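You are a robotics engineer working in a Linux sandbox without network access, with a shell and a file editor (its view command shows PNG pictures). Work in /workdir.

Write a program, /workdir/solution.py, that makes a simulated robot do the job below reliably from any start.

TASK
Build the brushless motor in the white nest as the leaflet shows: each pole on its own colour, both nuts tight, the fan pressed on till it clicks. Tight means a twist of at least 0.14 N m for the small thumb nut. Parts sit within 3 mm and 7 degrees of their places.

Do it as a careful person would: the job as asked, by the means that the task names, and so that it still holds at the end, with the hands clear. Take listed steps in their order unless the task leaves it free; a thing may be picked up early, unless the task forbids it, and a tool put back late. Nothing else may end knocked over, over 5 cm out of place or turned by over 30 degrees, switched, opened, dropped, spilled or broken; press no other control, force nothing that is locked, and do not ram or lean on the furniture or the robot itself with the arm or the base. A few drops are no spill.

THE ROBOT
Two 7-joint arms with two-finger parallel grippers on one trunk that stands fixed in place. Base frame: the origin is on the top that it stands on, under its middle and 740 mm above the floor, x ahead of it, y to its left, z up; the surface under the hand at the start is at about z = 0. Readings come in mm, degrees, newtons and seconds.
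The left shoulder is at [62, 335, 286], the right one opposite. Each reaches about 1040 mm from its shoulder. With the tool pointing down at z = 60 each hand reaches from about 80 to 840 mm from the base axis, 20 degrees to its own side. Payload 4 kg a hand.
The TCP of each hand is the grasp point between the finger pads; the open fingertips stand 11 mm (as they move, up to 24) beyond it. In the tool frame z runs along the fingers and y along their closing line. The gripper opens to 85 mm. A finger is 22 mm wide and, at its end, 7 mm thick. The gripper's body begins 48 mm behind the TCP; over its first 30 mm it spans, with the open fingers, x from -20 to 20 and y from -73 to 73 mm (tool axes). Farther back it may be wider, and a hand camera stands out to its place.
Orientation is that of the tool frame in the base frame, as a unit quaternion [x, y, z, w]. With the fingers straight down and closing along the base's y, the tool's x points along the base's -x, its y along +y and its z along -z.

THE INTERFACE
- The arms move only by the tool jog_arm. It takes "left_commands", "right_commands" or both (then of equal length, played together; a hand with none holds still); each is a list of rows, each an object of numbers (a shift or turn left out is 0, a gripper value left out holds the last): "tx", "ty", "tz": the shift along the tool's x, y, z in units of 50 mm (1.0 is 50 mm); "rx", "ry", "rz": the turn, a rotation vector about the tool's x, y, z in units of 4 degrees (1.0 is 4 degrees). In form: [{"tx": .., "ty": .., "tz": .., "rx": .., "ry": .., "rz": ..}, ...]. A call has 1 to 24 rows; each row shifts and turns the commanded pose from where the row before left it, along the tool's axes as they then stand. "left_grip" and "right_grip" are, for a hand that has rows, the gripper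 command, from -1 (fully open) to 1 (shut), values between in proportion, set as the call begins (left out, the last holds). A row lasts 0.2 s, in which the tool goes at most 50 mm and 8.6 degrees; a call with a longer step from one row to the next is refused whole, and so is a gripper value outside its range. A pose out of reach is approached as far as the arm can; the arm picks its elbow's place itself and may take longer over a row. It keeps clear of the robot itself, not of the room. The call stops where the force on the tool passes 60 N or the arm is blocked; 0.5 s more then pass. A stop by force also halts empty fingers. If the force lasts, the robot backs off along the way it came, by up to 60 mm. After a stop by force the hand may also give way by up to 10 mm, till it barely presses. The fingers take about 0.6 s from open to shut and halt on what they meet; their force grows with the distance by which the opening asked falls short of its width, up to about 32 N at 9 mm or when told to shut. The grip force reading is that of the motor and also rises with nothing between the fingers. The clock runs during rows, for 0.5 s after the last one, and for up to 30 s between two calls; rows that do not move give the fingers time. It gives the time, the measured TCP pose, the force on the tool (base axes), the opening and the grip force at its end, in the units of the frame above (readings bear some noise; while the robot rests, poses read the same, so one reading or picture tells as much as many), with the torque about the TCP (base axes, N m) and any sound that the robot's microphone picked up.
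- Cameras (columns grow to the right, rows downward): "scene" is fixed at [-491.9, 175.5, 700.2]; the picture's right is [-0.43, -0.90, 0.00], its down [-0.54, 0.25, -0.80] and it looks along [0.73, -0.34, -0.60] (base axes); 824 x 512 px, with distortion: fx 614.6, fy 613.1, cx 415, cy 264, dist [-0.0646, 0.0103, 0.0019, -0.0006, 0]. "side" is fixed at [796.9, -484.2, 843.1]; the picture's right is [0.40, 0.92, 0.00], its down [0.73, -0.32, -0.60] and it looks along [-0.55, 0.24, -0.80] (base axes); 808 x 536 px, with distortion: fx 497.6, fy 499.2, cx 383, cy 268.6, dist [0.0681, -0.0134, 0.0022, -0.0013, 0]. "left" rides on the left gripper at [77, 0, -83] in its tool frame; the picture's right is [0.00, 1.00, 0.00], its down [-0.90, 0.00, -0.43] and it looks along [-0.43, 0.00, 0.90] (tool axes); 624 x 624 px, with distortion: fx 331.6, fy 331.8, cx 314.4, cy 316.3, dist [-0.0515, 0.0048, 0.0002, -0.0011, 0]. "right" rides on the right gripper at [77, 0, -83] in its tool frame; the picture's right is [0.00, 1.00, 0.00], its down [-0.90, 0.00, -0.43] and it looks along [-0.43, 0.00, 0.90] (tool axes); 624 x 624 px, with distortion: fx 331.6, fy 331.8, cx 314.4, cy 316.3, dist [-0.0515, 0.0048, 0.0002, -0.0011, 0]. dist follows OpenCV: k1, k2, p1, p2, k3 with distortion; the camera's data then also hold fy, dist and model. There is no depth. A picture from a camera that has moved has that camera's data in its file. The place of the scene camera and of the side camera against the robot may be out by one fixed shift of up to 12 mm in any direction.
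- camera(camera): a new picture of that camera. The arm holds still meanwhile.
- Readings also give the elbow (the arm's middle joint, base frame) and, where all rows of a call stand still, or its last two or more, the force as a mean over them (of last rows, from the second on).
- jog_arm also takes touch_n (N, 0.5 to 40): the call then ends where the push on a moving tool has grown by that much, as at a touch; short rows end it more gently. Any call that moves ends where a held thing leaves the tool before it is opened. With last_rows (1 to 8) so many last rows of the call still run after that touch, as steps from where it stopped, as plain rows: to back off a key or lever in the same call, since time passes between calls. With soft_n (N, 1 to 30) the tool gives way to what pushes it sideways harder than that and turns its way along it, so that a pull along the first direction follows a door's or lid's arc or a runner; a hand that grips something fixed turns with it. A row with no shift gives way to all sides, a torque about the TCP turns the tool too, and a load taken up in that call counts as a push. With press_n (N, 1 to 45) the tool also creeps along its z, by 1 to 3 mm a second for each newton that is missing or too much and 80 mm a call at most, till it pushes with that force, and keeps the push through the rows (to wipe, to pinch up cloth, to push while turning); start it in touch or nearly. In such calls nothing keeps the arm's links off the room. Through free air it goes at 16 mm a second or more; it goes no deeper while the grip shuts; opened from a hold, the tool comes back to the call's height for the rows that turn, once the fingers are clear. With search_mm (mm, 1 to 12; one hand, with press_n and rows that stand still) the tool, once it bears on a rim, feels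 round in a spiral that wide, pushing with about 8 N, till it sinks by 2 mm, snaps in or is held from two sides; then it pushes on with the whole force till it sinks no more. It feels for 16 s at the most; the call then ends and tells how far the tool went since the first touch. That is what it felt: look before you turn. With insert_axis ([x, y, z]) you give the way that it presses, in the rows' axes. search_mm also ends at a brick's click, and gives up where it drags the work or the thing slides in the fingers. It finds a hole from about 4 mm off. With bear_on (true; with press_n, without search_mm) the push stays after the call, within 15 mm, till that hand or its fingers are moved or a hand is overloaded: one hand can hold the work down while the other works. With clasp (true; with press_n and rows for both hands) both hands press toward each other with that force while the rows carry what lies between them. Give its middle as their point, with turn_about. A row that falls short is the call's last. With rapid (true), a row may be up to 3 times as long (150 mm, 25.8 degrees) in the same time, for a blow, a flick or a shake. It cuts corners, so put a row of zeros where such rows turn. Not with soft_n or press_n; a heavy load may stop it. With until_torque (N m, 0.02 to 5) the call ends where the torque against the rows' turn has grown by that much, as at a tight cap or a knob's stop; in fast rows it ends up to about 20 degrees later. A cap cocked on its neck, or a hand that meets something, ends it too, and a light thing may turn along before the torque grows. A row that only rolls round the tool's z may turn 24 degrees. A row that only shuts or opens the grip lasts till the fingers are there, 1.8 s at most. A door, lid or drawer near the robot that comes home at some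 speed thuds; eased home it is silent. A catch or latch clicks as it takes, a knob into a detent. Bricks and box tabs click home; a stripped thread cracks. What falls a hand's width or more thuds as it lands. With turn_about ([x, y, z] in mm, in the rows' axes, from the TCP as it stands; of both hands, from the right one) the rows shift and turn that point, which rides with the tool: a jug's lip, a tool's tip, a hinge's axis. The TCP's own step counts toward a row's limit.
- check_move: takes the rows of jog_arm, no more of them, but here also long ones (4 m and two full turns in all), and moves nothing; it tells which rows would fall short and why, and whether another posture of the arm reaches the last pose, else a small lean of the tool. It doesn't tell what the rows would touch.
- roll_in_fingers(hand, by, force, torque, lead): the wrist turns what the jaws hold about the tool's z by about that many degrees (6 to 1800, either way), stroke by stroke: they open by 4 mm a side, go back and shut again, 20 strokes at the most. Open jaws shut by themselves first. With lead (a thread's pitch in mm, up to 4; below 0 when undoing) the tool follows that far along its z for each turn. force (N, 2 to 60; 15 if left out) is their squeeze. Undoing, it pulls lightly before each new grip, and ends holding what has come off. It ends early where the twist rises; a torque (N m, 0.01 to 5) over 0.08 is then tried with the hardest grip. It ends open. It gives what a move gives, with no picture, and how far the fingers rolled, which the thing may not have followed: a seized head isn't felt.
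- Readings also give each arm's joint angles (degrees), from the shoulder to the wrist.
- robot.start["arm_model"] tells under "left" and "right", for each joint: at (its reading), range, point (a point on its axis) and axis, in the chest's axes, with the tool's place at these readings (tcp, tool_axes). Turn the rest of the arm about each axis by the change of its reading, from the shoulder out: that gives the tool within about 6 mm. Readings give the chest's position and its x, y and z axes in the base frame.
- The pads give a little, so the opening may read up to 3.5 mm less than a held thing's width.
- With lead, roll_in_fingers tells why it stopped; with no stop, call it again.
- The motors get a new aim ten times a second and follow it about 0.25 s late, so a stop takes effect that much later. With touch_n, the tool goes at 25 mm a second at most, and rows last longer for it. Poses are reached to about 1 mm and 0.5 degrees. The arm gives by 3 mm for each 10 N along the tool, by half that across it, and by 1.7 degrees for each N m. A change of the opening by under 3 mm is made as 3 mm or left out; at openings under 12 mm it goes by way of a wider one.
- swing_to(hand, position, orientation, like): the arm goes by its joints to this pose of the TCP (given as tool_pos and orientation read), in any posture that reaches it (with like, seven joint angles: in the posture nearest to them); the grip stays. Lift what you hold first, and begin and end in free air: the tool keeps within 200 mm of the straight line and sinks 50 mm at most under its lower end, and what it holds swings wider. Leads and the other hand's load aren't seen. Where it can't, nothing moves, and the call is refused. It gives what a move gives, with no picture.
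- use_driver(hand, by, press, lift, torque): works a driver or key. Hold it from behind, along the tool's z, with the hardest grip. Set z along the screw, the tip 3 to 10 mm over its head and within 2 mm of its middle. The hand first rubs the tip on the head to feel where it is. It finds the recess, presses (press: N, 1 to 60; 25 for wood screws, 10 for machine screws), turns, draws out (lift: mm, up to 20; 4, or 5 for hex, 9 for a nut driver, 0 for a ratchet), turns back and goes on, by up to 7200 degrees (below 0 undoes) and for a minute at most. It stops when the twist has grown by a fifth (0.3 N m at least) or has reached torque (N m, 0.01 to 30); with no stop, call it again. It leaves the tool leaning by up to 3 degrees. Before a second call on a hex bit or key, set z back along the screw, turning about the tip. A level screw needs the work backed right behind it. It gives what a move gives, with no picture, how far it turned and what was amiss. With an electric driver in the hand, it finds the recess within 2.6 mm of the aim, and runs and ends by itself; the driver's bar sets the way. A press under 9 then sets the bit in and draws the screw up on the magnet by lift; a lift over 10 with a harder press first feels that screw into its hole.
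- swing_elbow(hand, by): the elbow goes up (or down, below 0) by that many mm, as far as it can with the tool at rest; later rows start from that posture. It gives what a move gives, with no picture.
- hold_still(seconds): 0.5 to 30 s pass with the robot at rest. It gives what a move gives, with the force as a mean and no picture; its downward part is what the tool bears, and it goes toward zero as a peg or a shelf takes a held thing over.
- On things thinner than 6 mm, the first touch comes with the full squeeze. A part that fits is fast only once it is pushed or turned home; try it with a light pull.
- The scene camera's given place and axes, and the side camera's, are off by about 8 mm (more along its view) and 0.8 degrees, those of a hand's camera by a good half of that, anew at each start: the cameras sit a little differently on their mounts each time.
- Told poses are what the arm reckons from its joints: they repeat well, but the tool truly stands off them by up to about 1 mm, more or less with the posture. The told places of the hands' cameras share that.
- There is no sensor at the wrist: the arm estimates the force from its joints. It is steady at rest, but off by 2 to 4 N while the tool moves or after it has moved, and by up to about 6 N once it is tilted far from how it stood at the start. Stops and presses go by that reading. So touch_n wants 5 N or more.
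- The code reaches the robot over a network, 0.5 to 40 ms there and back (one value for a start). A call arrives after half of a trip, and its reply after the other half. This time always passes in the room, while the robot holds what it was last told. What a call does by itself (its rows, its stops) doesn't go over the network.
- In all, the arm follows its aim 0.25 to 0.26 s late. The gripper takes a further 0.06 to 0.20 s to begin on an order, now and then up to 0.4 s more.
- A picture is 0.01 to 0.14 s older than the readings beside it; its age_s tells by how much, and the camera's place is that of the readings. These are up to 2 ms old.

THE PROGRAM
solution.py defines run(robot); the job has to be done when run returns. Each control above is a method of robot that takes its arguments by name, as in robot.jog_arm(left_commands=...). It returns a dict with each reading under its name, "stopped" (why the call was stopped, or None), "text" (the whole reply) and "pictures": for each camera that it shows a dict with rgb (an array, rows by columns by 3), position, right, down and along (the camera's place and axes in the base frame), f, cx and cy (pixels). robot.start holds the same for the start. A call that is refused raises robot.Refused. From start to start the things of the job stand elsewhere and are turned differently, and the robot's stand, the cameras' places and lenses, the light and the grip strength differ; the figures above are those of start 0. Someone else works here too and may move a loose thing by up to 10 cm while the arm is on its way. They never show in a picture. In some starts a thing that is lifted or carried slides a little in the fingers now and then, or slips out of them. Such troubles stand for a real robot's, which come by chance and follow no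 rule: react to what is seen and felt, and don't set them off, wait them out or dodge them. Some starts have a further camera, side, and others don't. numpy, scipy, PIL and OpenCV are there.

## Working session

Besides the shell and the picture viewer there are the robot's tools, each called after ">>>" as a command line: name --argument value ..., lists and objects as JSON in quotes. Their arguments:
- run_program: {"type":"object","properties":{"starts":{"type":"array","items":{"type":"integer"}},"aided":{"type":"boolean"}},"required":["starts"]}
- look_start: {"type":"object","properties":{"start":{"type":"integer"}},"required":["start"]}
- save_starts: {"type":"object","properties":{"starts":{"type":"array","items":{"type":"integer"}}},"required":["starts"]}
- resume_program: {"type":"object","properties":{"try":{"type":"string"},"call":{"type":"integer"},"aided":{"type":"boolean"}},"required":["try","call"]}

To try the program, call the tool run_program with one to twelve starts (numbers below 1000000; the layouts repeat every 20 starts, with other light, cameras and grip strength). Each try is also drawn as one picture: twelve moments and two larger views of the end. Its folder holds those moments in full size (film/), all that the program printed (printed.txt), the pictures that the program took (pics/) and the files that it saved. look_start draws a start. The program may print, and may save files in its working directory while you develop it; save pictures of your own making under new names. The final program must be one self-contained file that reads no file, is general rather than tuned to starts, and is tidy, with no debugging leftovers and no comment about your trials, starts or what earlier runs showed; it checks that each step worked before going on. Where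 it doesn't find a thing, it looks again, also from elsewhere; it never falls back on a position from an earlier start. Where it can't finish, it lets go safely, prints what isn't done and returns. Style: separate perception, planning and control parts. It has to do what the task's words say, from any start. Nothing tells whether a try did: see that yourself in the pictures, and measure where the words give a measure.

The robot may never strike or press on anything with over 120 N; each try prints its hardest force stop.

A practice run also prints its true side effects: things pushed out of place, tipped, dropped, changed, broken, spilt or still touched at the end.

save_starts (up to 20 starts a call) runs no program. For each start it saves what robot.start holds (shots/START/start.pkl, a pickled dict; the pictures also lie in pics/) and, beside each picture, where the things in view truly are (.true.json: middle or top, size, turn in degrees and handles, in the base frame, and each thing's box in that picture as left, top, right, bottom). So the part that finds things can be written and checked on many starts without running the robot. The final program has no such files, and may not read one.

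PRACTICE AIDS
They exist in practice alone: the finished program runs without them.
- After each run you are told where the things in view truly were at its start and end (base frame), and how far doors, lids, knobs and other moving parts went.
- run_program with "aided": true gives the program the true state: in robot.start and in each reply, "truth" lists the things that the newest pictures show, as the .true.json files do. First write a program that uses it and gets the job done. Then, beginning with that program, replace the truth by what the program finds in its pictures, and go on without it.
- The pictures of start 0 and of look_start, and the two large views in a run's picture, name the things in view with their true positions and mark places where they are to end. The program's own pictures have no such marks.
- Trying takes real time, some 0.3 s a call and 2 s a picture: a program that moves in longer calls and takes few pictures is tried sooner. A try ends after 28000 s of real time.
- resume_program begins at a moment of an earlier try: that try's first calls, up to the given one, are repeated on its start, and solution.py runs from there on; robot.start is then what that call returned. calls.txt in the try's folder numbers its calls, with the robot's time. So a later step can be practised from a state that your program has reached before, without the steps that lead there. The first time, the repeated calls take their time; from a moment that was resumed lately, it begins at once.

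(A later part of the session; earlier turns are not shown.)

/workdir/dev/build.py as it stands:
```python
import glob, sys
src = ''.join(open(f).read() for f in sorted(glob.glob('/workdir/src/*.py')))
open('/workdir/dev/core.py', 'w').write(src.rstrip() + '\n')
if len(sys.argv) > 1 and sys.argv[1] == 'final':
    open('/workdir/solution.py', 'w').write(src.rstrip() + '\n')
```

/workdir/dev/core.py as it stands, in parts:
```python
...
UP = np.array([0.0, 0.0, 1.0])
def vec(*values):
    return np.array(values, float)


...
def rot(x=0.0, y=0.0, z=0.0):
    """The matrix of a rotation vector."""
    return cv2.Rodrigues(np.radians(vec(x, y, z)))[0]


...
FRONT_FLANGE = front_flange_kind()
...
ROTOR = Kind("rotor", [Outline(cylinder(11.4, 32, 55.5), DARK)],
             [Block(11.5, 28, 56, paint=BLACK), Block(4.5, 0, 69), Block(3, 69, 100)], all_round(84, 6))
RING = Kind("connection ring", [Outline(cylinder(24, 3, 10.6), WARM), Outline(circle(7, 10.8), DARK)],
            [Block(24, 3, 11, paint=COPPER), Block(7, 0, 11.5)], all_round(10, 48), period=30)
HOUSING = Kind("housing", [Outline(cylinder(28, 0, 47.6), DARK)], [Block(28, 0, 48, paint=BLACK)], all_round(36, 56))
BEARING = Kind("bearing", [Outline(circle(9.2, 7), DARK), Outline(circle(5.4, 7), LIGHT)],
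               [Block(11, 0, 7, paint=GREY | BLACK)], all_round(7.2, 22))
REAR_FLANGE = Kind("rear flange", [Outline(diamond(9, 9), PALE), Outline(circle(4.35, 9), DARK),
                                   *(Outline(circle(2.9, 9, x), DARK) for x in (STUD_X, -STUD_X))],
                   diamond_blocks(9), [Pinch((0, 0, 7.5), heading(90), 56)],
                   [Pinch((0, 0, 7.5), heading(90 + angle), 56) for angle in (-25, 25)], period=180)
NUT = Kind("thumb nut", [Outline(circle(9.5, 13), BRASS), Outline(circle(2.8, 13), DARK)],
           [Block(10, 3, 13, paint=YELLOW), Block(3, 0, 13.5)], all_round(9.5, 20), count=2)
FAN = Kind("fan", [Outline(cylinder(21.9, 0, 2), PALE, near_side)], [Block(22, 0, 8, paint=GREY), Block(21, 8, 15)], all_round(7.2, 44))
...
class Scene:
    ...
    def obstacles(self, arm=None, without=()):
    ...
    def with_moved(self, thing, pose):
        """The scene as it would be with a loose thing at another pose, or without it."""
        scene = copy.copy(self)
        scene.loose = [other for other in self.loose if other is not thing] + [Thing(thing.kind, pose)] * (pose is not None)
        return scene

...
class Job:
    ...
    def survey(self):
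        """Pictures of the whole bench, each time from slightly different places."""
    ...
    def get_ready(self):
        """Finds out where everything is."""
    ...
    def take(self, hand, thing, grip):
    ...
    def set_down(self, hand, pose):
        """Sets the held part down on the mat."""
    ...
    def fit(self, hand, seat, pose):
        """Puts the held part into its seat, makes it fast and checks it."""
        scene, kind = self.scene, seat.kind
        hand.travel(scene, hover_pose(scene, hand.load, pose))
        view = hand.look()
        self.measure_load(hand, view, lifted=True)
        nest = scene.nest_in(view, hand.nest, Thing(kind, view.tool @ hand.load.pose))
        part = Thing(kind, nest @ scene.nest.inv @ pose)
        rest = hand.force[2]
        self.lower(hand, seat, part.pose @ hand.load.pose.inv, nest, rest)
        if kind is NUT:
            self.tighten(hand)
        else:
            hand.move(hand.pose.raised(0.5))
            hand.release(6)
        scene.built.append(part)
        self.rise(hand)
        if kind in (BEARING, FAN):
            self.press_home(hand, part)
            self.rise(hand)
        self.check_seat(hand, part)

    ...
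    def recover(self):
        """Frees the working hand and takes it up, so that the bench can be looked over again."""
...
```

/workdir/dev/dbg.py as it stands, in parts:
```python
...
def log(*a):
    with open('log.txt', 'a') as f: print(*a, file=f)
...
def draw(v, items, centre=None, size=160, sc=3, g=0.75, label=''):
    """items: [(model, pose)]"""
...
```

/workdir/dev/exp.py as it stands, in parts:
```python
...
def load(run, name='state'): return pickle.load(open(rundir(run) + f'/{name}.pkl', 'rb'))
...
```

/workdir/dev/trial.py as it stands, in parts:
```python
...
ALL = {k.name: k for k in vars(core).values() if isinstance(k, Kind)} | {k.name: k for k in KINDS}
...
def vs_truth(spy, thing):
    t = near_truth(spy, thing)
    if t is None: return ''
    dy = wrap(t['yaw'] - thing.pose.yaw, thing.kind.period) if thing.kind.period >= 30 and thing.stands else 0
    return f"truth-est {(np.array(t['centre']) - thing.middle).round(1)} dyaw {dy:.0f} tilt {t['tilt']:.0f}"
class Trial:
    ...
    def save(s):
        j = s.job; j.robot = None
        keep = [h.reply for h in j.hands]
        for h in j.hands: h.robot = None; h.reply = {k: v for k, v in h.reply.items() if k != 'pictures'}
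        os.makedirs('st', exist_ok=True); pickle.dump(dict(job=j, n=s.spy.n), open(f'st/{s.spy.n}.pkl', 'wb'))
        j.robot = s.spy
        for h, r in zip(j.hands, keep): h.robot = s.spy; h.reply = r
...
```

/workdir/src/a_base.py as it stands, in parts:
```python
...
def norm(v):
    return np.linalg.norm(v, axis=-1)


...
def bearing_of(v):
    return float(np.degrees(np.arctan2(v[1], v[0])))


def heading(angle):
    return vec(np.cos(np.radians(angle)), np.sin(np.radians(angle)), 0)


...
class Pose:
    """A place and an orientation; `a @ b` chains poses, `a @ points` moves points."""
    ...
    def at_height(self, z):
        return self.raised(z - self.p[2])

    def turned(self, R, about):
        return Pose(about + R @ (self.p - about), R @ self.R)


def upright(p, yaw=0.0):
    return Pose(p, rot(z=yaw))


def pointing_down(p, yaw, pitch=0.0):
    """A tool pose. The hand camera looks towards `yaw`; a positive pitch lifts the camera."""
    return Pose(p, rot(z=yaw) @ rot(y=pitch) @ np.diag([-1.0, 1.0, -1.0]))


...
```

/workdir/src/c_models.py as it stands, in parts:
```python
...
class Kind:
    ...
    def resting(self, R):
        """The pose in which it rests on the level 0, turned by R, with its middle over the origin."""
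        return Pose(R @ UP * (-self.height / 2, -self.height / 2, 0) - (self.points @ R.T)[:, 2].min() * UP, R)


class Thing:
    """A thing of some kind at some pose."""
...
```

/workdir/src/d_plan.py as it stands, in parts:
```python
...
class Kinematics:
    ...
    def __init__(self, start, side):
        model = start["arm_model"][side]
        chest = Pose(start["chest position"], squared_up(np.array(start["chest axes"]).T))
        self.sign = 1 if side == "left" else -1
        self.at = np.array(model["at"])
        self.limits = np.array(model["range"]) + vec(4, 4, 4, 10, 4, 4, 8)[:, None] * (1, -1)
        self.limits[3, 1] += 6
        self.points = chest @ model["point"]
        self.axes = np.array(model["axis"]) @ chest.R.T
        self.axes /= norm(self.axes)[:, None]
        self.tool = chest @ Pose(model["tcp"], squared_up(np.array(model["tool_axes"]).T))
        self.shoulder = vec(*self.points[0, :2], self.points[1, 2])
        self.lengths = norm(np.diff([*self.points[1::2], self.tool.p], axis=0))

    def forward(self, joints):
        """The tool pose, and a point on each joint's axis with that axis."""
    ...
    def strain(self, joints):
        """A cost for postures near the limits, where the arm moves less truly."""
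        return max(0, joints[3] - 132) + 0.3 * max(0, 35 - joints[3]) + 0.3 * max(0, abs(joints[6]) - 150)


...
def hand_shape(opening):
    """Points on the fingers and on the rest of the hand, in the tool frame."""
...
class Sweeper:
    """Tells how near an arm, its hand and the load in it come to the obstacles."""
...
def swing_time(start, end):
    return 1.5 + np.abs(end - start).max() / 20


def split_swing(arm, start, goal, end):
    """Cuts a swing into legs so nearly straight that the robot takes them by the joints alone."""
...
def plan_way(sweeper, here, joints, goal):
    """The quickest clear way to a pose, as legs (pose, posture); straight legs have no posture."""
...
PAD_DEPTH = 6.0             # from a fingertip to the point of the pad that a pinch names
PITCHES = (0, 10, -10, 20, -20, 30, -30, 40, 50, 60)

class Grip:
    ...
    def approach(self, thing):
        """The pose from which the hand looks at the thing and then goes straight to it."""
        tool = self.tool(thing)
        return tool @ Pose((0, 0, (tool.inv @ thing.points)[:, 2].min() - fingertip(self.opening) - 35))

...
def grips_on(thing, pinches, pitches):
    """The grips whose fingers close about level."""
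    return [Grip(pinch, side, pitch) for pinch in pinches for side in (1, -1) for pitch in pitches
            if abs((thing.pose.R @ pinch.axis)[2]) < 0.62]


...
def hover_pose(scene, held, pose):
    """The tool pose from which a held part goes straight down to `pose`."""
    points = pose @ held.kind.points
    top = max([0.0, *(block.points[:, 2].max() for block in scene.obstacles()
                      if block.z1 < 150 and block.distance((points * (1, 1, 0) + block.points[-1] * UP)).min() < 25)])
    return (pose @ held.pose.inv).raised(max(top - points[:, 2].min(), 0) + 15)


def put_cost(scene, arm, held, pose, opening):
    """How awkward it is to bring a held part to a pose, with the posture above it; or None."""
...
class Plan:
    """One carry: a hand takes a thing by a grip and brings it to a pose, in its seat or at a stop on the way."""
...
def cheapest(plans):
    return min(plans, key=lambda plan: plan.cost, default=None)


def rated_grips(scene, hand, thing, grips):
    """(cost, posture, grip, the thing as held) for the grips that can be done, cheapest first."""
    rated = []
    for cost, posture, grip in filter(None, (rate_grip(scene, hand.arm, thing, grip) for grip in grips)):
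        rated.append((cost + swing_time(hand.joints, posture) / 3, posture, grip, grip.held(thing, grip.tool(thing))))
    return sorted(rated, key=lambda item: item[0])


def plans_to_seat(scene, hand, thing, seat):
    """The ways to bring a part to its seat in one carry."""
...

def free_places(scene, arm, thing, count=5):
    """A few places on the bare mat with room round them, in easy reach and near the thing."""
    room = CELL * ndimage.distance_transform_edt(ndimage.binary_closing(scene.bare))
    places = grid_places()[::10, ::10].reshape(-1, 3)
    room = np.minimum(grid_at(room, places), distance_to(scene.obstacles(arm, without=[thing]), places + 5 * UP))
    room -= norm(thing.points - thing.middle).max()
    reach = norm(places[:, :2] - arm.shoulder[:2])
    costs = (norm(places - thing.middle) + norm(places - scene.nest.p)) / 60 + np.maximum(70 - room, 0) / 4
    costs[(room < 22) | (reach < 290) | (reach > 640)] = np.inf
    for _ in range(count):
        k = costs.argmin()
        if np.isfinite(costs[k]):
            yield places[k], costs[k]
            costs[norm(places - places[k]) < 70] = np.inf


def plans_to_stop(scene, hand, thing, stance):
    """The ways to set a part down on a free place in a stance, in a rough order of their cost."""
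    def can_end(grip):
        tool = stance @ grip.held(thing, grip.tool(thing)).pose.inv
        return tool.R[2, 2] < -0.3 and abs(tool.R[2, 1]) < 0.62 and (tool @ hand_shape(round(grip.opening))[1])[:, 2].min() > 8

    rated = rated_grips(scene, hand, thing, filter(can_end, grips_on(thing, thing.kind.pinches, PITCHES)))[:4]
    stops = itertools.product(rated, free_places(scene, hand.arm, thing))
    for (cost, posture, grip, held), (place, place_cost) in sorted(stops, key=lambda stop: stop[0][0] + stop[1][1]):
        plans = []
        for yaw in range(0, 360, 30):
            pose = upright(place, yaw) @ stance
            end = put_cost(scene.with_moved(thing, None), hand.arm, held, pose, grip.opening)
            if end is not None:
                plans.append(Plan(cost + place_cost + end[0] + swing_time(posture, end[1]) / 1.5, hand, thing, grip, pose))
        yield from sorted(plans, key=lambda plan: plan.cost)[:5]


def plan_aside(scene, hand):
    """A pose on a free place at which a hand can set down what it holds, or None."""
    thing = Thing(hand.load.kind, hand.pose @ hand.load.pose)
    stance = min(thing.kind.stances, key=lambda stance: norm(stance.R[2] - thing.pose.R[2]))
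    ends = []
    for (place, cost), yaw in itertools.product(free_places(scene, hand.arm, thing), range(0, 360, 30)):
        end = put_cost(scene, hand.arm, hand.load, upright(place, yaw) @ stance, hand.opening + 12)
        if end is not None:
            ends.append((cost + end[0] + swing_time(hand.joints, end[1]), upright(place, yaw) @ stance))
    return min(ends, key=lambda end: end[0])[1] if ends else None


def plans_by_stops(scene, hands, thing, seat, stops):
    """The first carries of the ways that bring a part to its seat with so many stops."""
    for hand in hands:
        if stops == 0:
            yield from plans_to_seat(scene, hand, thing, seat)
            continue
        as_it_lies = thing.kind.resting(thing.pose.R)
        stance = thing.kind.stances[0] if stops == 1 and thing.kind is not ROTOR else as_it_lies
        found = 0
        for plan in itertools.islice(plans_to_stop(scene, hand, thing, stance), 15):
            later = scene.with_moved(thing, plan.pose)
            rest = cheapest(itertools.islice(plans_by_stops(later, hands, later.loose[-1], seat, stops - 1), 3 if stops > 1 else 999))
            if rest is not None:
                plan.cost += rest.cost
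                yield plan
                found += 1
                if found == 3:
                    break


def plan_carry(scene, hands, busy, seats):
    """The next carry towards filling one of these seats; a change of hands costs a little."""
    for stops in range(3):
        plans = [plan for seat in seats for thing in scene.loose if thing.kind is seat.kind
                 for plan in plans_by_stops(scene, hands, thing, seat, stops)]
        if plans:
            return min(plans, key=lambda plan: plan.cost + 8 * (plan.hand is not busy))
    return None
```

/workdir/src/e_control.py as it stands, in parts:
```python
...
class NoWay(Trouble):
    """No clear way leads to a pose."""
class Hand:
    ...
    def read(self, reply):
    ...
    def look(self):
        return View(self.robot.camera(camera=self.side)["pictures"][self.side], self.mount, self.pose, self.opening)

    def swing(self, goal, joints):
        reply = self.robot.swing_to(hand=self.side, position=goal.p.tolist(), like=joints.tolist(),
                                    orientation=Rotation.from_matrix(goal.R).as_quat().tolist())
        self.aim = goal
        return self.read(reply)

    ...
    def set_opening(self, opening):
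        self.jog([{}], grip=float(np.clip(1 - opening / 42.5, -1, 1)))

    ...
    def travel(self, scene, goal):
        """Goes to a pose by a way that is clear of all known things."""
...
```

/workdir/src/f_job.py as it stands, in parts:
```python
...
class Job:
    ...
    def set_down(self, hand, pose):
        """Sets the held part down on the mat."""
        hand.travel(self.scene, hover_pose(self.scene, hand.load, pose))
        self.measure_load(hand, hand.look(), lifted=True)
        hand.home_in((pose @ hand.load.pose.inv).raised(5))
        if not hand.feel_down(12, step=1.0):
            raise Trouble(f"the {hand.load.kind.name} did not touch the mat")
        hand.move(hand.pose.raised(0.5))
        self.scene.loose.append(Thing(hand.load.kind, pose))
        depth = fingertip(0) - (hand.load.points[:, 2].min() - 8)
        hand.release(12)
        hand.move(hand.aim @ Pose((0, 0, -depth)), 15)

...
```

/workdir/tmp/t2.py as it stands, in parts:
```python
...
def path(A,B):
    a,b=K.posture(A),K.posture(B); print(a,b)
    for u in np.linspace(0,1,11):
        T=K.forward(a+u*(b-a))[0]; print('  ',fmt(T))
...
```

View /workdir/tmp/a.png

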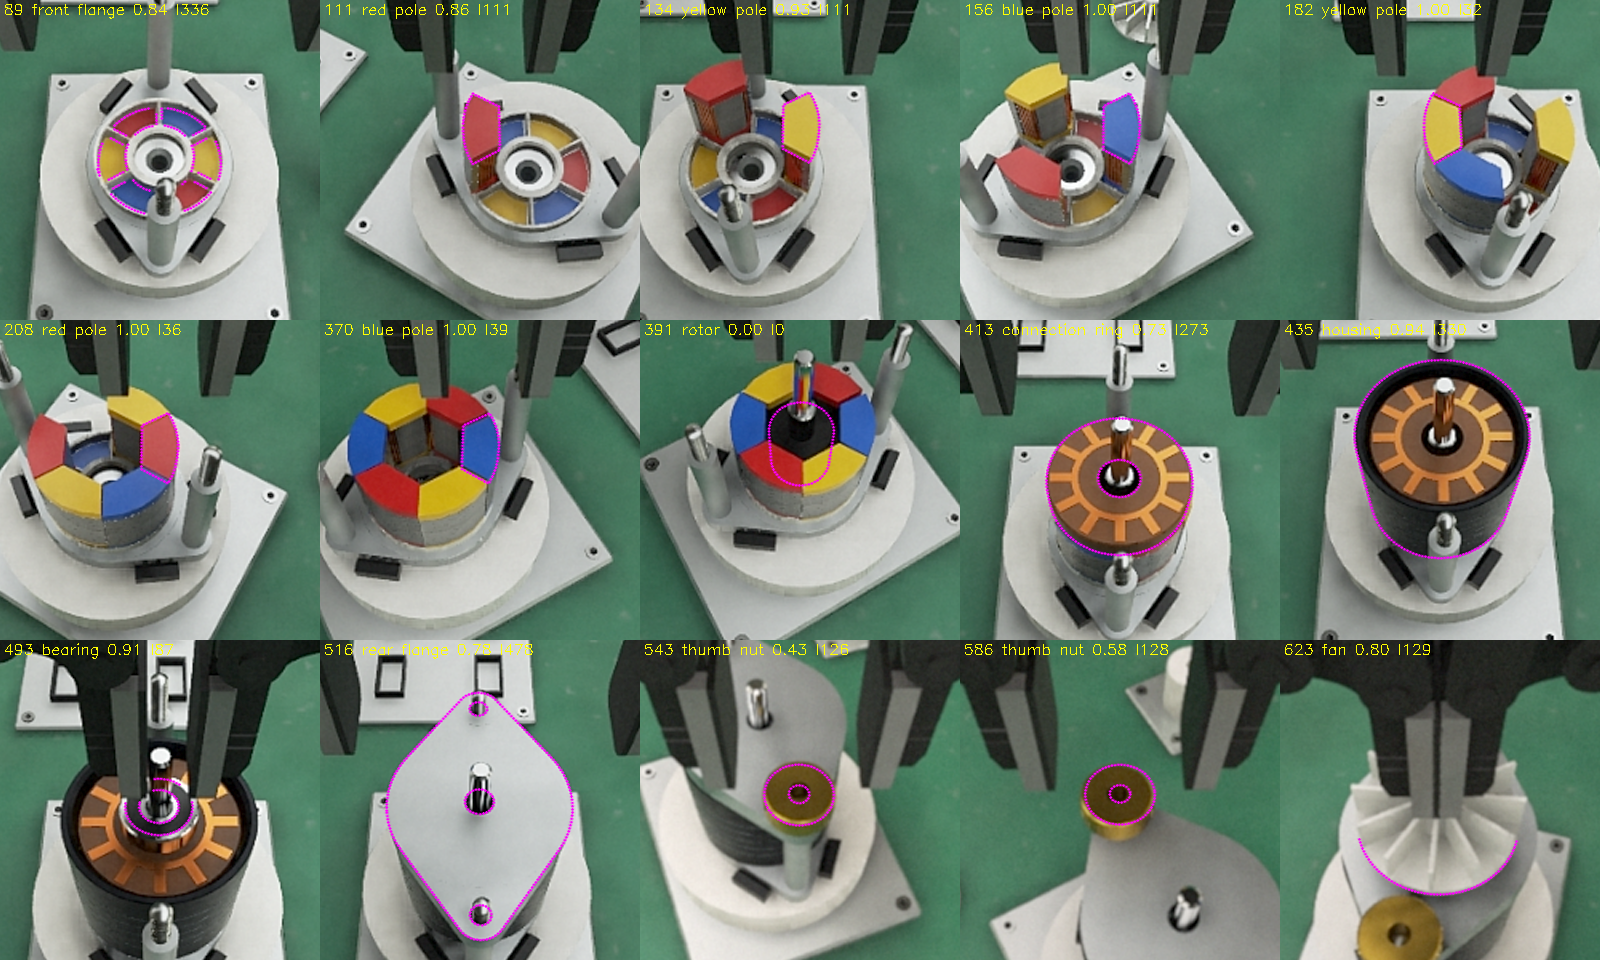

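```bash
cd /workdir && grep -h -A1 "check_seat" runs/030_start81/log.txt runs/030_start84/log.txt | grep -v "^--" | paste - - | sed 's/  */ /g; s/check_seat //' | cut -c1-150
```

```text
 89 front flange: [-1. 0.3 -0.2] -0.0deg s0.84 l336	 seat truth-est [ 0.4 -0.2 -0.4] dyaw 0 tilt 0
 111 red pole: [ 0.2 0.3 -0. ] 0.5deg s0.86 l111	 seat truth-est [ 0.4 -0.9 -0. ] dyaw 0 tilt 0
 134 yellow pole: [-0.4 0.7 -0. ] -0.2deg s0.93 l111	 seat truth-est [ 1. -0.3 -0. ] dyaw 0 tilt 0
 156 blue pole: [ 0.6 0.2 -0. ] 0.6deg s1.00 l111	 seat truth-est [-0.4 -0.4 0. ] dyaw 1 tilt 0
 182 yellow pole: [ 1. -0.8 0. ] 0.8deg s1.00 l32	 seat truth-est [-0.9 -0.1 0. ] dyaw 2 tilt 0
 208 red pole: [0.6 0.7 0. ] -0.3deg s1.00 l36	 seat truth-est [ 0.5 -0.5 0. ] dyaw -1 tilt 0
 370 blue pole: [ 0.2 -0.3 0. ] 0.1deg s1.00 l39	 seat truth-est [-0.7 -0. 0. ] dyaw -2 tilt 0
 391 rotor: [0. 0. 0.] 0.0deg s0.00 l0	 seat truth-est [-0. 0.3 0. ] dyaw 0 tilt 0
 413 connection ring: [-0.3 0.1 -0.2] 0.2deg s0.73 l273	 seat truth-est [0. 0.7 0.3] dyaw 0 tilt 0
 435 housing: [-0.2 0.1 0.2] 0.2deg s0.94 l330	 seat truth-est [0.1 0.2 0. ] dyaw 0 tilt 0
 493 bearing: [-1.3 0.2 -0.1] 0.0deg s0.91 l87	 seat truth-est [0.2 1. 0.1] dyaw 0 tilt 0
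 516 rear flange: [-0.6 0.1 -0.3] 0.2deg s0.78 l478	 seat truth-est [ 0.2 -0.4 -0.5] dyaw 0 tilt 0
 543 thumb nut: [-1.8 -0.1 -0. ] 0.0deg s0.43 l126	 seat truth-est [ 0.7 -0.9 -0.7] dyaw 0 tilt 0
 586 thumb nut: [-0.6 -0.5 0. ] -0.0deg s0.58 l128	 seat truth-est [ 0.4 -0.2 -0.7] dyaw 0 tilt 0
 623 fan: [-1.1 -0.9 -0. ] 0.2deg s0.80 l129	 seat truth-est [ 1. -1.7 0.5] dyaw 0 tilt 0
 91 front flange: [-0.2 0.1 -0.2] 0.1deg s0.72 l344	 seat truth-est [ 0.3 1.8 -0.3] dyaw 1 tilt 0
 114 red pole: [-0.2 0.6 -0.1] 0.1deg s0.99 l114	 seat truth-est [-0.1 2.6 0.1] dyaw 0 tilt 0
 136 yellow pole: [ 0.2 -0.3 -0. ] 2.4deg s0.82 l114	 seat truth-est [0.4 2.2 0.2] dyaw 2 tilt 0
 158 blue pole: [ 0.3 0.3 -0. ] -0.1deg s0.99 l114	 seat truth-est [0.3 1.5 0.1] dyaw 1 tilt 0
 183 yellow pole: [-0.6 -0.9 -0. ] -0.4deg s1.00 l34	 seat truth-est [-0.2 3.3 0.1] dyaw 1 tilt 0
 209 blue pole: [ 0.8 -1.1 0. ] 0.5deg s1.00 l40	 seat truth-est [0.4 2.6 0.1] dyaw 0 tilt 0
 261 red pole: [-0.6 -0.2 -0. ] -0.3deg s1.00 l36	 seat truth-est [-0.7 1.4 0.1] dyaw 2 tilt 0
 282 rotor: [0. 0. 0.] 0.0deg s0.00 l0	 seat truth-est [-0. 1.4 0. ] dyaw 0 tilt 0
 312 connection ring: [-0.2 -0.1 -0.2] 0.1deg s0.66 l284	 seat truth-est [-0.1 1. 0.3] dyaw -5 tilt 0
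 337 housing: [-0.6 -0.1 -0.3] 0.6deg s0.93 l369	 seat truth-est [0.6 0.4 0. ] dyaw 0 tilt 0
 401 bearing: [-1.7 -0.6 -0. ] 0.0deg s0.49 l106	 seat truth-est [1. 1.4 0.1] dyaw 0 tilt 0
 422 rear flange: [-0.4 -0. 0.1] 0.1deg s0.71 l492	 seat truth-est [ 0.7 1.6 -0.4] dyaw 0 tilt 0
 508 thumb nut: [-0.5 0.2 0.1] -0.0deg s0.98 l132	 seat truth-est [ 0.1 -0.3 -0.7] dyaw 0 tilt 0
```

```bash
cd /workdir && python3 - <<'EOF'
import json,glob
t=json.load(open(glob.glob('shots/0/pics/000_scene*.true.json')[0] if glob.glob('shots/0/pics/000_scene*.true.json') else glob.glob('shots/0/**/*.true.json',recursive=True)[0]))
for x in (t if isinstance(t,list) else t.get('things',t)): print({k:v for k,v in x.items() if k not in('box',)})
EOF
cat runs/030_start81/printed.txt | head; ls runs/030_start81/film | head -20
```

```text
{'name': 'front flange', 'centre': [158.0, -193.0, 36.0], 'size': [86.0, 56.0, 72.0], 'yaw': -175.0, 'tilt': 0, 'foot_top_z': [0.0, 73.0]}
{'name': 'red stator pole', 'centre': [679.0, -254.0, 18.0], 'size': [12.0, 24.0, 36.0], 'yaw': 13.0, 'tilt': 0, 'foot_top_z': [0.0, 36.0]}
{'name': 'yellow stator pole', 'centre': [583.0, -247.0, 18.0], 'size': [12.0, 24.0, 36.0], 'yaw': 154.0, 'tilt': 0, 'foot_top_z': [0.0, 36.0]}
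{'name': 'blue stator pole', 'centre': [549.0, -323.0, 22.0], 'size': [12.0, 24.0, 36.0], 'yaw': -55.0, 'tilt': 0, 'foot_top_z': [4.0, 40.0]}
{'name': 'red stator pole', 'centre': [402.0, -506.0, 18.0], 'size': [12.0, 24.0, 36.0], 'yaw': 151.0, 'tilt': 0, 'foot_top_z': [0.0, 36.0]}
{'name': 'yellow stator pole', 'centre': [425.0, -233.0, 22.0], 'size': [12.0, 24.0, 36.0], 'yaw': -70.0, 'tilt': 0, 'foot_top_z': [4.0, 40.0]}
{'name': 'blue stator pole', 'centre': [337.0, -424.0, 18.0], 'size': [12.0, 24.0, 36.0], 'yaw': 18.0, 'tilt': 0, 'foot_top_z': [0.0, 36.0]}
{'name': 'magnet rotor', 'centre': [297.0, -21.0, 56.0], 'size': [23.0, 23.0, 100.0], 'yaw': -45.0, 'tilt': 0, 'foot_top_z': [6.0, 106.0]}
{'name': 'connection ring', 'centre': [95.0, 78.0, 6.0], 'size': [48.0, 48.0, 12.0], 'yaw': -169.0, 'tilt': 0, 'foot_top_z': [0.0, 12.0]}
{'name': 'stator housing', 'centre': [74.0, 208.0, 24.0], 'size': [56.0, 56.0, 48.0], 'yaw': -28.0, 'tilt': 0, 'foot_top_z': [0.0, 48.0]}
{'name': 'rear bearing', 'centre': [385.0, -115.0, 4.0], 'size': [22.0, 22.0, 7.0], 'yaw': -170.0, 'tilt': 0, 'foot_top_z': [0.0, 7.0]}
{'name': 'rear flange', 'centre': [529.0, -182.0, 5.0], 'size': [86.0, 56.0, 9.0], 'yaw': 175.0, 'tilt': 0, 'foot_top_z': [0.0, 9.0]}
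{'name': 'small thumb nut', 'centre': [530.0, -399.0, 7.0], 'size': [20.0, 20.0, 13.0], 'yaw': 165.0, 'tilt': 0, 'foot_top_z': [0.0, 13.0]}
{'name': 'small thumb nut', 'centre': [226.0, -269.0, 7.0], 'size': [20.0, 20.0, 13.0], 'yaw': 66.0, 'tilt': 0, 'foot_top_z': [0.0, 13.0]}
{'name': 'cooling fan', 'centre': [72.0, -135.0, 8.0], 'size': [44.0, 44.0, 15.0], 'yaw': -91.0, 'tilt': 0, 'foot_top_z': [0.0, 15.0]}
{'name': 'leaflet', 'centre': [525.0, 82.0, 133.0], 'size': [420.0, 193.0, 265.0], 'yaw': -51.0, 'tilt': 0, 'foot_top_z': [0.0, 265.0]}
221 Trouble: the blue pole slipped out of the fingers
271 Trouble: it found no way there; nothing moved
626 The motor is built.
00_0s.png
01_41s.png
02_76s.png
03_121s.png
04_188s.png
05_261s.png
06_405s.png
07_568s.png
08_739s.png
09_889s.png
10_1122s.png
11_1296s.png
```

```bash
cd /workdir && grep -n "^26[0-9] \|^27[0-9] " runs/030_start81/moves.txt | cut -c1-160; sed -n 268,273p runs/030_start81/calls.txt; grep -n -B6 -A3 "no way" runs/030_start81/log.txt | cut -c1-200; ls runs/030_start81/st
```

```text
192:260 jog_a l {'left_grip': 0.06} at [299.9 -49.6 199.9] F [-0.3  0.9  1.4] w 40.1 t 438.7  
193:261 swing l  at [440.7 -80.8  70.1] F [1.  1.6 0.7] w 40.1 t 446.9  
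194:263 jog_a l  at [439.4 -80.8  69.8] F [-0.5  1.4 -0.2] w 40.1 t 447.6  
195:264 jog_a l {'touch_n': 8} at [434.3 -96.2  28.4] F [-0.9  1.1  1.3] w 40.1 t 449.9  
196:265 jog_a l  at [434.4 -95.9  28.7] F [-0.9  1.1  1.4] w 40.1 t 450.6  
197:266 jog_a l  at [434.6 -96.2  26.9] F [-0.2 -0.8 -0.1] w 40.1 t 451.3  
198:267 jog_a l  at [434.2 -96.   25.5] F [-0.2  0.4 -0.6] w 40.1 t 452.0  
199:268 jog_a l {'left_grip': 0.76} at [434.6 -96.7  28.1] F [-1.   0.8  5.9] w 22.0 t 453.4  
200:270 jog_a l  at [434.7 -95.6  39.4] F [-0.4  0.4  0.1] w 22.0 t 454.1  
201:272 jog_a l  at [434.7 -95.8  39.4] F [-0.2  0.4  0.5] w 22.0 t 456.3  
202:273 jog_a l  at [435.  -95.5 184.8] F [ 0.  -0.1 -2.6] w 22.0 t 458.8  
203:274 swing l  at [ 178.4 -215.1   42.8] F [ 1.3  1.8 -0.1] w 22.0 t 461.9  
204:276 jog_a l  at [ 178.2 -215.6   35.7] F [-1.2  0.8  0.1] w 22.0 t 462.6  
205:277 jog_a l  at [ 178.  -215.1   34.2] F [-1.3  0.7 -0.3] w 22.0 t 463.3  
206:278 jog_a l  at [ 178.1 -215.1   32.7] F [-1.1  0.8  0.1] w 22.0 t 464.0  
207:279 jog_a l {'touch_n': 6.0} at [ 178.2 -215.6   28.6] F [1.  0.7 3.1] w 22.0 t 466.2 stopped in row 8 (left hand): the force on the tool changed by as much
268 453.4 s jog_arm
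269 453.4 s camera
270 454.1 s jog_arm
271 456.3 s jog_arm
272 458.8 s jog_arm
273 461.9 s swing_to
66-RECOVER 221
67-parts 259 missing [] lying [('blue pole', array([ 431., -105.,    6.]))]
68---- 259 t431 blue pole l [ 431. -105.    6.] -> stop [ 170. -220.    0.] tilt 0 pitch -20 w24/40 c29
69-    262 look blue pole: [ 0.8 -0.7 -0. ] 2deg s0.73 l164 truth-est [ 0.9 -0.6 -0.1] dyaw 0 tilt 90
70-    268 width 22.0
71-    269 measure_load blue pole: [-0.1  0.4 -0. ] 0.7deg s0.19 l195
72:PRINT 271 Trouble: it found no way there; nothing moved
73-RECOVER 271
74-    275 measure_load blue pole: [ 0.  -0.  -0.4] 0.0deg s0.17 l195
75-    279 feel hit [ 178.2 -215.6   28.6] F[1. 1. 3.]
111.pkl
134.pkl
156.pkl
182.pkl
208.pkl
221.pkl
259.pkl
271.pkl
319.pkl
370.pkl
391.pkl
413.pkl
435.pkl
493.pkl
516.pkl
543.pkl
586.pkl
67.pkl
89.pkl
```

```bash
cd /workdir && cat > tmp/v2.py <<'EOF'
import sys; sys.path.insert(0,'/workdir/dev')
from trial import *
st=pickle.load(open('/workdir/runs/030_start81/st/259.pkl','rb')); j0=st['job']
plan=plan_carry(j0.scene,j0.hands,j0.busy,j0.steps[0])
st=pickle.load(open('/workdir/runs/030_start81/st/271.pkl','rb')); j=st['job']; h=j.hands[0]
print(h.joints, h.pose.p)
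goal=hover_pose(j.scene,h.load,plan.pose)
sw=Sweeper(h.arm,j.scene.obstacles(h.arm),h.opening,h.load.points)
legs=plan_way(sw,h.pose,h.joints,goal)
q=h.joints
for pose,joints in legs:
    print('leg',pose.p,joints)
    if joints is not None:
        for a,b in split_swing(h.arm,q,pose,joints):
            print('  sub',a.p,b, a.R[:,2])
            for s in np.linspace(0,1,6):
                T,pts,_=h.arm.forward(q+s*(b-q)); print('      ',T.p.round(), pts[5].round(), pts[3].round())
            q=b
print(h.arm.limits)
EOF
python3 tmp/v2.py
```

```text
[ 39.2  48.3   1.1  90.1 -31.8  39.2 -84.5] [434.7 -95.6  39.4]
leg [ 192.02 -220.    142.42] [ 52.31  76.81   0.    38.52 -53.38 111.97 129.51]
  sub [ 192.02 -220.    142.42] [ 52.31  76.81   0.    38.52 -53.38 111.97 129.51] [-0.94  0.   -0.34]
       [434. -96.  39.] [468.   3. 331.] [307. 135. 566.]
       [ 385. -149.   42.] [485. -46. 315.] [317. 107. 533.]
       [ 331. -192.   56.] [495. -94. 299.] [323.  79. 498.]
       [ 278. -219.   80.] [ 498. -139.  283.] [325.  53. 461.]
       [ 230. -229.  110.] [ 494. -182.  265.] [322.  30. 422.]
       [ 192. -220.  142.] [ 483. -220.  247.] [315.   9. 382.]
leg [ 192.02 -220.     42.42] None
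[[-171.  171.]
 [-122.  122.]
 [-171.  171.]
 [  12.  141.]
 [-171.  171.]
 [-113.  113.]
 [-167.  167.]]
```

```bash
cd /workdir && python3 - <<'EOF'
import re
p='src/d_plan.py'; s=open(p).read()
s=s.replace('''        self.lengths = norm(np.diff([*self.points[1::2], self.tool.p], axis=0))
''','''        self.lengths = norm(np.diff([*self.points[1::2], self.tool.p], axis=0))
        self.refused = []           # postures to which the robot found no way
''')
s=s.replace('''        return max(0, joints[3] - 132) + 0.3 * max(0, 35 - joints[3]) + 0.3 * max(0, abs(joints[6]) - 150)
''','''        beyond = np.maximum(vec(joints[3] - 132, 35 - joints[3], abs(joints[5]) - 100, abs(joints[6]) - 150), 0)
        return beyond @ (1, 0.3, 0.6, 0.3) + 60 * sum(np.abs(joints - other).max() < 20 for other in self.refused)
''')
s=s.replace("PITCHES = (0, 10, -10, 20, -20, 30, -30, 40, 50, 60)","PITCHES = (0, 10, -10, 20, -20, 30, -30, 40, 50, 60, 70)")
a=s.index("def plans_to_stop("); b=s.index("def plan_aside(")
s=s[:a]+'''def plans_to_stop(scene, hand, thing, tilt):
    """The ways to set a part down on a free place, in a rough order of their cost.

    It is let go tilted so far from upright, or else as it lies.
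    """
    def stance_in(grip):
        held = grip.held(thing, grip.tool(thing))
        for R in [thing.pose.R] if tilt is None else [rot(*(turn * grip.pinch.axis)) for turn in (tilt, -tilt)]:
            tool = thing.kind.resting(R) @ held.pose.inv
            if tool.R[2, 2] < -0.3 and abs(tool.R[2, 1]) < 0.62 and (tool @ hand_shape(round(grip.opening))[1])[:, 2].min() > 5:
                return thing.kind.resting(R)
        return None

    rated = rated_grips(scene, hand, thing, filter(stance_in, grips_on(thing, thing.kind.pinches, PITCHES)))
    stops = itertools.product([item for item in rated if stance_in(item[2])][:4], free_places(scene, hand.arm, thing))
    for (cost, posture, grip, held), (place, place_cost) in sorted(stops, key=lambda stop: stop[0][0] + stop[1][1]):
        plans, stance = [], stance_in(grip)
        for yaw in range(0, 360, 30):
            pose = upright(place, yaw) @ stance
            end = put_cost(scene.with_moved(thing, None), hand.arm, held, pose, grip.opening)
            if end is not None:
                plans.append(Plan(cost + place_cost + end[0] + swing_time(posture, end[1]) / 1.5, hand, thing, grip, pose))
        yield from sorted(plans, key=lambda plan: plan.cost)[:5]


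def landing(kind, pose):
    """Where a part comes to rest that is let go in this pose: a leaning one falls onto its foot."""
    if not 6 < pose.tilt < 80:
        return pose
    points, lean = pose @ kind.points, np.cross(pose.R[:, 2], UP)
    edge = points[points[:, 2] < points[:, 2].min() + 0.5].mean(0)
    return pose.turned(rot(*(pose.tilt * lean / norm(lean))), edge).at_height(edge[2])


'''+s[b:]
a=s.index("def plans_by_stops("); b=s.index("def plan_carry(")
s=s[:a]+'''def plans_by_stops(scene, hands, thing, seat, stops):
    """The first carries of the ways that bring a part to its seat with so many stops."""
    for hand in hands:
        if stops == 0:
            yield from plans_to_seat(scene, hand, thing, seat)
            continue
        tilts = (None,) if stops > 1 or thing.kind is ROTOR else (0,) if thing.pose.tilt < 100 else (45, 65)
        plans = itertools.chain.from_iterable(plans_to_stop(scene, hand, thing, tilt) for tilt in tilts)
        found = 0
        for plan in itertools.islice(plans, 15):
            later = scene.with_moved(thing, landing(thing.kind, plan.pose))
            rest = cheapest(itertools.islice(plans_by_stops(later, hands, later.loose[-1], seat, stops - 1), 3 if stops > 1 else 999))
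            if rest is not None:
                plan.cost += rest.cost
                yield plan
                found += 1
                if found == 3:
                    break


'''+s[b:]
open(p,'w').write(s)

p='src/e_control.py'; s=open(p).read()
s=s.replace('''    def swing(self, goal, joints):
        reply = self.robot.swing_to(hand=self.side, position=goal.p.tolist(), like=joints.tolist(),
                                    orientation=Rotation.from_matrix(goal.R).as_quat().tolist())
        self.aim = goal
''','''    def swing(self, goal, joints, halvings=2):
        """Goes to a pose by the joints, in halves if the robot finds no way; tells whether it got there."""
        try:
            reply = self.robot.swing_to(hand=self.side, position=goal.p.tolist(), like=joints.tolist(),
                                        orientation=Rotation.from_matrix(goal.R).as_quat().tolist())
        except self.robot.Refused as refusal:
            if not halvings:
                self.arm.refused.append(joints)
                raise NoWay(refusal) from refusal
            middle = (self.joints + joints) / 2
            return self.swing(self.arm.forward(middle)[0], middle, halvings - 1) and self.swing(goal, joints, halvings - 1)
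        self.aim = goal
''')
open(p,'w').write(s)
p='src/f_job.py'; s=open(p).read()
s=s.replace("self.scene.loose.append(Thing(hand.load.kind, pose))","self.scene.loose.append(Thing(hand.load.kind, landing(hand.load.kind, pose)))")
open(p,'w').write(s)
EOF
python3 dev/build.py
cat > tmp/v3.py <<'EOF'
import sys; sys.path.insert(0,'/workdir/dev')
from trial import *
import time
for run,n in (('030_start81',67),('030_start84',66)):
    j=pickle.load(open(f'/workdir/runs/{run}/st/{n}.pkl','rb'))['job']
    for h in j.hands: h.arm.refused=[]
    for kind,tilt in ((NUT,115),(NUT,90),(RING,115),(REAR_FLANGE,115),(FAN,115),(BEARING,115),(HOUSING,90),(ROTOR,90),(FRONT_FLANGE,110)):
        t0=time.time()
        P=[p for t in j.scene.loose if t.kind is kind for h in j.hands for p in itertools.islice(plans_to_stop(j.scene,h,t,tilt),5)]
        p=cheapest(P)
        print(kind.name,tilt,len(P),p and (p.hand.side,p.grip.pitch,p.pose.p.round(),round(p.cost)),round(time.time()-t0,1))
EOF
python3 tmp/v3.py
```

```text
thumb nut 115 10 ('left', 70, array([ 166., -244.,   15.]), 30) 1.3
thumb nut 90 19 ('left', -20, array([ 163., -202.,   10.]), 20) 10.8
connection ring 115 5 ('right', 70, array([275., 161.,  26.]), 33) 1.1
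rear flange 115 5 ('right', 60, array([ 530., -524.,   40.]), 47) 0.7
fan 115 0 None 0.5
bearing 115 0 None 0.4
housing 90 10 ('right', -20, array([433., 186.,  27.]), 25) 5.6
rotor 90 10 ('left', -20, array([470., 330.,  11.]), 25) 6.3
front flange 110 5 ('right', 40, array([206., 164.,  60.]), 33) 2.3
thumb nut 115 5 ('right', 70, array([ 65., 117.,  15.]), 62) 2.0
thumb nut 90 19 ('left', -20, array([ 127., -146.,   10.]), 18) 17.7
connection ring 115 5 ('left', 70, array([  85., -120.,   26.]), 41) 0.8
rear flange 115 5 ('left', 60, array([  87., -162.,   40.]), 29) 0.7
fan 115 0 None 0.4
bearing 115 5 ('left', 70, array([469., 103.,  13.]), 53) 0.9
housing 90 10 ('left', -20, array([551., 428.,  28.]), 20) 3.8
rotor 90 10 ('left', -20, array([570., 290.,  11.]), 28) 5.8
front flange 110 10 ('left', 40, array([530., 514.,  57.]), 30) 3.3
```

```bash
cd /workdir && python3 - <<'EOF'
p='src/d_plan.py'; s=open(p).read()
s=s.replace("yield from sorted(plans, key=lambda plan: plan.cost)[:5]","yield from sorted(plans, key=lambda plan: plan.cost)[:5 if thing.kind.period > 30 or stance.tilt > 80 else 1]")
s=s.replace("def free_places(scene, arm, thing, count=5):","def free_places(scene, arm, thing, count=8):")
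open(p,'w').write(s)
EOF
python3 dev/build.py
cat > solution.py <<'EOF'
import sys
sys.path.insert(0, '/workdir/dev')
from trial import *
def run(robot):
    T = Trial(robot); j = T.job; sc = j.scene
    def go():
        j.get_ready()
        used = []
        for kind, tilt in ((NUT,115),(NUT,90),(RING,115),(REAR_FLANGE,115),(FAN,115),(HOUSING,90),(ROTOR,90),(FRONT_FLANGE,110),(BEARING,115)):
          try:
            for attempt in range(4):
                things = [t for t in sc.loose if t.kind is kind and t not in used]
                P = [p for t in things for h in j.hands for p in itertools.islice(plans_to_stop(sc, h, t, tilt), 3)]
                final = bool(P)
                if not P:
                    for t in things:
                        for h in j.hands:
                            for p in itertools.islice(plans_to_stop(sc, h, t, None), 10):
                                later = sc.with_moved(t, p.pose)
                                if any(True for h2 in j.hands for q in itertools.islice(plans_to_stop(later, h2, later.loose[-1], tilt), 1)): P.append(p); break
                p = cheapest(P)
                log('---', T.spy.n, kind.name, tilt, final, p and (p.hand.side, p.grip.pitch, p.pose.p.round()))
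                if p is None: break
                if not j.approach(p.hand, p.thing, p.grip): continue
                j.take(p.hand, p.thing, p.grip); j.set_down(p.hand, p.pose)
                if not final: continue
                t = sc.loose[-1]; used.append(t)
                if tilt == 115:
                    F = rot(x=180); q = landing(kind, p.pose @ Pose((0, 0, kind.height), F)); t.pose = q @ Pose((0, 0, kind.height), F)
                h = p.hand; h.set_opening(60)
                yaw = bearing_of(t.middle - h.arm.shoulder) + 180
                for dz, turn in ((75, 0), (110, 70)):
                    with contextlib.suppress(NoWay):
                        h.travel(sc, pointing_down(t.middle + dz * UP + 10 * heading(yaw + turn), yaw + turn)); v = h.look(); v.tag = (kind.name, tilt, t.pose)
                log('   result', T.spy.n, vs_truth(T.spy, t))
                break
          except Trouble as e:
            log('TROUBLE', e); j.recover(); 
        T.survey_views = j.survey()
        for v in T.survey_views: v.tag = 'survey'
        T.save()
    T.go(go)
EOF
```

```text
(no output)
```

>>> run_program --starts '[86,88]' --aided true

```text
start 86: the program ran to its end; ended at 736 s after 371 calls; force stops 0; side effects: none; picture: runs/031_start86/film.png
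truly, at the start (base frame, mm): front flange middle [295.0, 221.0, 36.0], turned -85.0 degrees; red stator pole middle [398.0, -255.0, 18.0], turned -56.0 degrees; yellow stator pole middle [400.0, -12.0, 18.0], turned 109.0 degrees; blue stator pole middle [270.0, -23.0, 18.0], turned -172.0 degrees; red stator pole middle [309.0, -72.0, 22.0], turned -118.0 degrees; yellow stator pole middle [505.0, -277.0, 18.0], turned 121.0 degrees; blue stator pole middle [175.0, -141.0, 18.0], turned 180.0 degrees; magnet rotor middle [395.0, 175.0, 56.0], turned -90.0 degrees; connection ring middle [167.0, 91.0, 6.0], turned -87.0 degrees; stator housing middle [415.0, 267.0, 24.0], turned 111.0 degrees; rear bearing middle [233.0, -133.0, 4.0], turned -115.0 degrees; rear flange middle [188.0, -51.0, 5.0], turned 59.0 degrees; small thumb nut middle [429.0, -314.0, 7.0], turned 25.0 degrees; small thumb nut middle [289.0, -275.0, 7.0], turned 132.0 degrees; cooling fan middle [383.0, 402.0, 8.0], turned 87.0 degrees; leaflet middle [648.0, 59.0, 133.0], turned -82.0 degrees
truly, at the end (base frame, mm):

start 88: the program ran to its end; ended at 668 s after 335 calls; force stops 0; side effects: none; picture: runs/031_start88/film.png
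truly, at the start (base frame, mm): front flange middle [485.0, 400.0, 36.0], turned 84.0 degrees; red stator pole middle [262.0, -256.0, 18.0], turned 150.0 degrees; yellow stator pole middle [116.0, -232.0, 18.0], turned -173.0 degrees; blue stator pole middle [121.0, -105.0, 18.0], turned -37.0 degrees; red stator pole middle [287.0, 150.0, 18.0], turned 132.0 degrees; yellow stator pole middle [382.0, -269.0, 18.0], turned 95.0 degrees; blue stator pole middle [173.0, -191.0, 18.0], turned -120.0 degrees; magnet rotor middle [395.0, 175.0, 56.0], turned -90.0 degrees; connection ring middle [381.0, -25.0, 6.0], turned -91.0 degrees; stator housing middle [327.0, 399.0, 24.0], turned 155.0 degrees; rear bearing middle [439.0, -229.0, 4.0], turned -43.0 degrees; rear flange middle [473.0, -111.0, 5.0], turned -162.0 degrees; small thumb nut middle [432.0, 59.0, 7.0], turned -81.0 degrees; small thumb nut middle [137.0, -40.0, 7.0], turned -45.0 degrees; cooling fan middle [262.0, 227.0, 8.0], turned -33.0 degrees; leaflet middle [642.0, -11.0, 133.0], turned -91.0 degrees
truly, at the end (base frame, mm): front flange middle [269.0, 629.0, 15.0], turned -103.0 degrees; red stator pole middle [262.0, -256.0, 18.0], turned 150.0 degrees; yellow stator pole middle [116.0, -232.0, 18.0], turned -173.0 degrees; blue stator pole middle [121.0, -105.0, 18.0], turned -37.0 degrees; red stator pole middle [287.0, 150.0, 18.0], turned 132.0 degrees; yellow stator pole middle [382.0, -269.0, 18.0], turned 95.0 degrees; blue stator pole middle [173.0, -191.0, 18.0], turned -120.0 degrees; magnet rotor middle [197.0, 127.0, 11.0], turned -119.0 degrees; connection ring middle [381.0, -25.0, 6.0], turned -91.0 degrees; stator housing middle [409.0, 517.0, 28.0], turned 74.0 degrees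; rear bearing middle [462.0, -26.0, 4.0], turned 2.0 degrees; rear flange middle [586.0, 343.0, 5.0], turned 107.0 degrees; small thumb nut middle [490.0, 260.0, 7.0], turned -81.0 degrees; small thumb nut middle [176.0, 24.0, 7.0], turned -21.0 degrees; cooling fan middle [233.0, 146.0, 8.0], turned -33.0 degrees; leaflet middle [642.0, -11.0, 133.0], turned -91.0 degrees
```

```bash
cd /workdir; grep -v "measure_load\|width\| look \|feel" runs/031_start86/log.txt | cut -c1-170; echo; grep -v "measure_load\|width\| look \|feel" runs/031_start88/log.txt | cut -c1-170
```

```text
calib left [299.9  49.5   0. ] [  5.2  -1.2 -12.2] 6
calib right [300.8  50.8   0. ] [0.2 2.1 4.4] 6
parts 67 missing [] lying []
--- 67 thumb nut 115 True ('right', 70, array([ 468., -186.,   15.]))
   result 95 truth-est [  3.7 -37.7  -1. ] dyaw 0 tilt 0
--- 95 thumb nut 90 True ('left', -20, array([ 184., -263.,   10.]))
   result 128 truth-est [0. 2. 0.] dyaw 0 tilt 90
--- 128 connection ring 115 False ('right', 0, array([170., 220.,   0.]))
--- 153 connection ring 115 True ('right', 70, array([165., 223.,  26.]))
   result 187 truth-est [-11.9   7.   17.2] dyaw 0 tilt 115
--- 187 rear flange 115 False ('right', 0, array([ 50., 160.,   0.]))
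--- 207 rear flange 115 True ('right', 70, array([ 46., 162.,  43.]))
TROUBLE no clear way was found
RECOVER 208
--- 211 fan 115 True ('left', 70, array([485., 355.,  25.]))
   result 243 truth-est [-120.8   28.2    1.4] dyaw 0 tilt 0
--- 243 housing 90 True ('left', -20, array([482., 521.,  28.]))
  ! 255 swing l  at [388.6 334.6 159.2] F [-0.8 -1.  -0.7] w 42.5 t 517.7 stopped (left hand): the held thing left the tool; the commanded pose is now the measured  
TROUBLE the housing slipped out of the fingers
RECOVER 255
--- 258 rotor 90 True ('right', -20, array([470., 110.,  11.]))
   result 292 truth-est [-75.  115.   44.5] dyaw 0 tilt 0
--- 292 front flange 110 True ('right', 40, array([ 350., -454.,   57.]))
  ! 304 swing r  at [175.2  25.6 211. ] F [-0.7  1.9 -0.1] w 0.0 t 609.9 stopped (right hand): the held thing left the tool; the commanded pose is now the measured thud
TROUBLE the front flange slipped out of the fingers
RECOVER 304
--- 307 bearing 115 True ('right', 70, array([469., -77.,  13.]))
   result 336 truth-est [-239.5  -43.8    0.5] dyaw 0 tilt 0
END 371 t736 real 585

calib left [300.3  50.    0. ] [0.9 2.8 0.7] 6
calib right [299.6  50.1   0. ] [4.2 0.4 1.1] 6
parts 66 missing [] lying []
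--- 66 thumb nut 115 True ('left', 70, array([168.,  46.,  15.]))
   result 98 truth-est [ 3.7 -7.3 -1. ] dyaw 0 tilt 180
--- 98 thumb nut 90 True ('left', -20, array([470.,  -7.,  10.]))
TROUBLE no clear way was found
RECOVER 109
--- 120 connection ring 115 True ('right', 70, array([155., 137.,  26.]))
TROUBLE no clear way was found
RECOVER 124
--- 127 rear flange 115 True ('left', 60, array([590., 316.,  40.]))
   result 159 truth-est [-6.3 -3.8  0.4] dyaw 0 tilt 180
--- 159 fan 115 False ('right', 0, array([170., 160.,   0.]))
TROUBLE the fingers did not close on the fan
RECOVER 173
--- 176 housing 90 True ('left', -20, array([433., 514.,  28.]))
   result 211 truth-est [-1.  -3.   0.1] dyaw 0 tilt 90
--- 211 rotor 90 True ('right', -20, array([ 98., 173.,  11.]))
TROUBLE no clear way was found
RECOVER 225
--- 236 front flange 110 True ('left', 40, array([253., 590.,  57.]))
   result 267 truth-est [ -1.   69.  -29.6] dyaw 0 tilt 112
--- 267 bearing 115 True ('left', 70, array([473., -18.,  13.]))
   result 300 truth-est [ 0.1 -1.3  0.5] dyaw 0 tilt 180
END 335 t668 real 534
```

```bash
cd /workdir && cat > tmp/v4.py <<'EOF'
import sys; sys.path.insert(0,'/workdir/dev')
from trial import *
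ims=[]
for run in ('031_start86','031_start88'):
    d=pickle.load(open(f'/workdir/runs/{run}/shots.pkl','rb'))
    for v in d['shots']:
        tag=getattr(v,'tag',None)
        if isinstance(tag,tuple):
            c=Thing(ALL[tag[0]],tag[2]).middle
            ims.append(draw(v,[],centre=c,size=240,sc=1.1,label=f"{run[-2:]} {v.n} {tag[0]} {tag[1]}"))
print(len(ims)); save(ims,6)
EOF
python3 tmp/v4.py
```

```text
22
```

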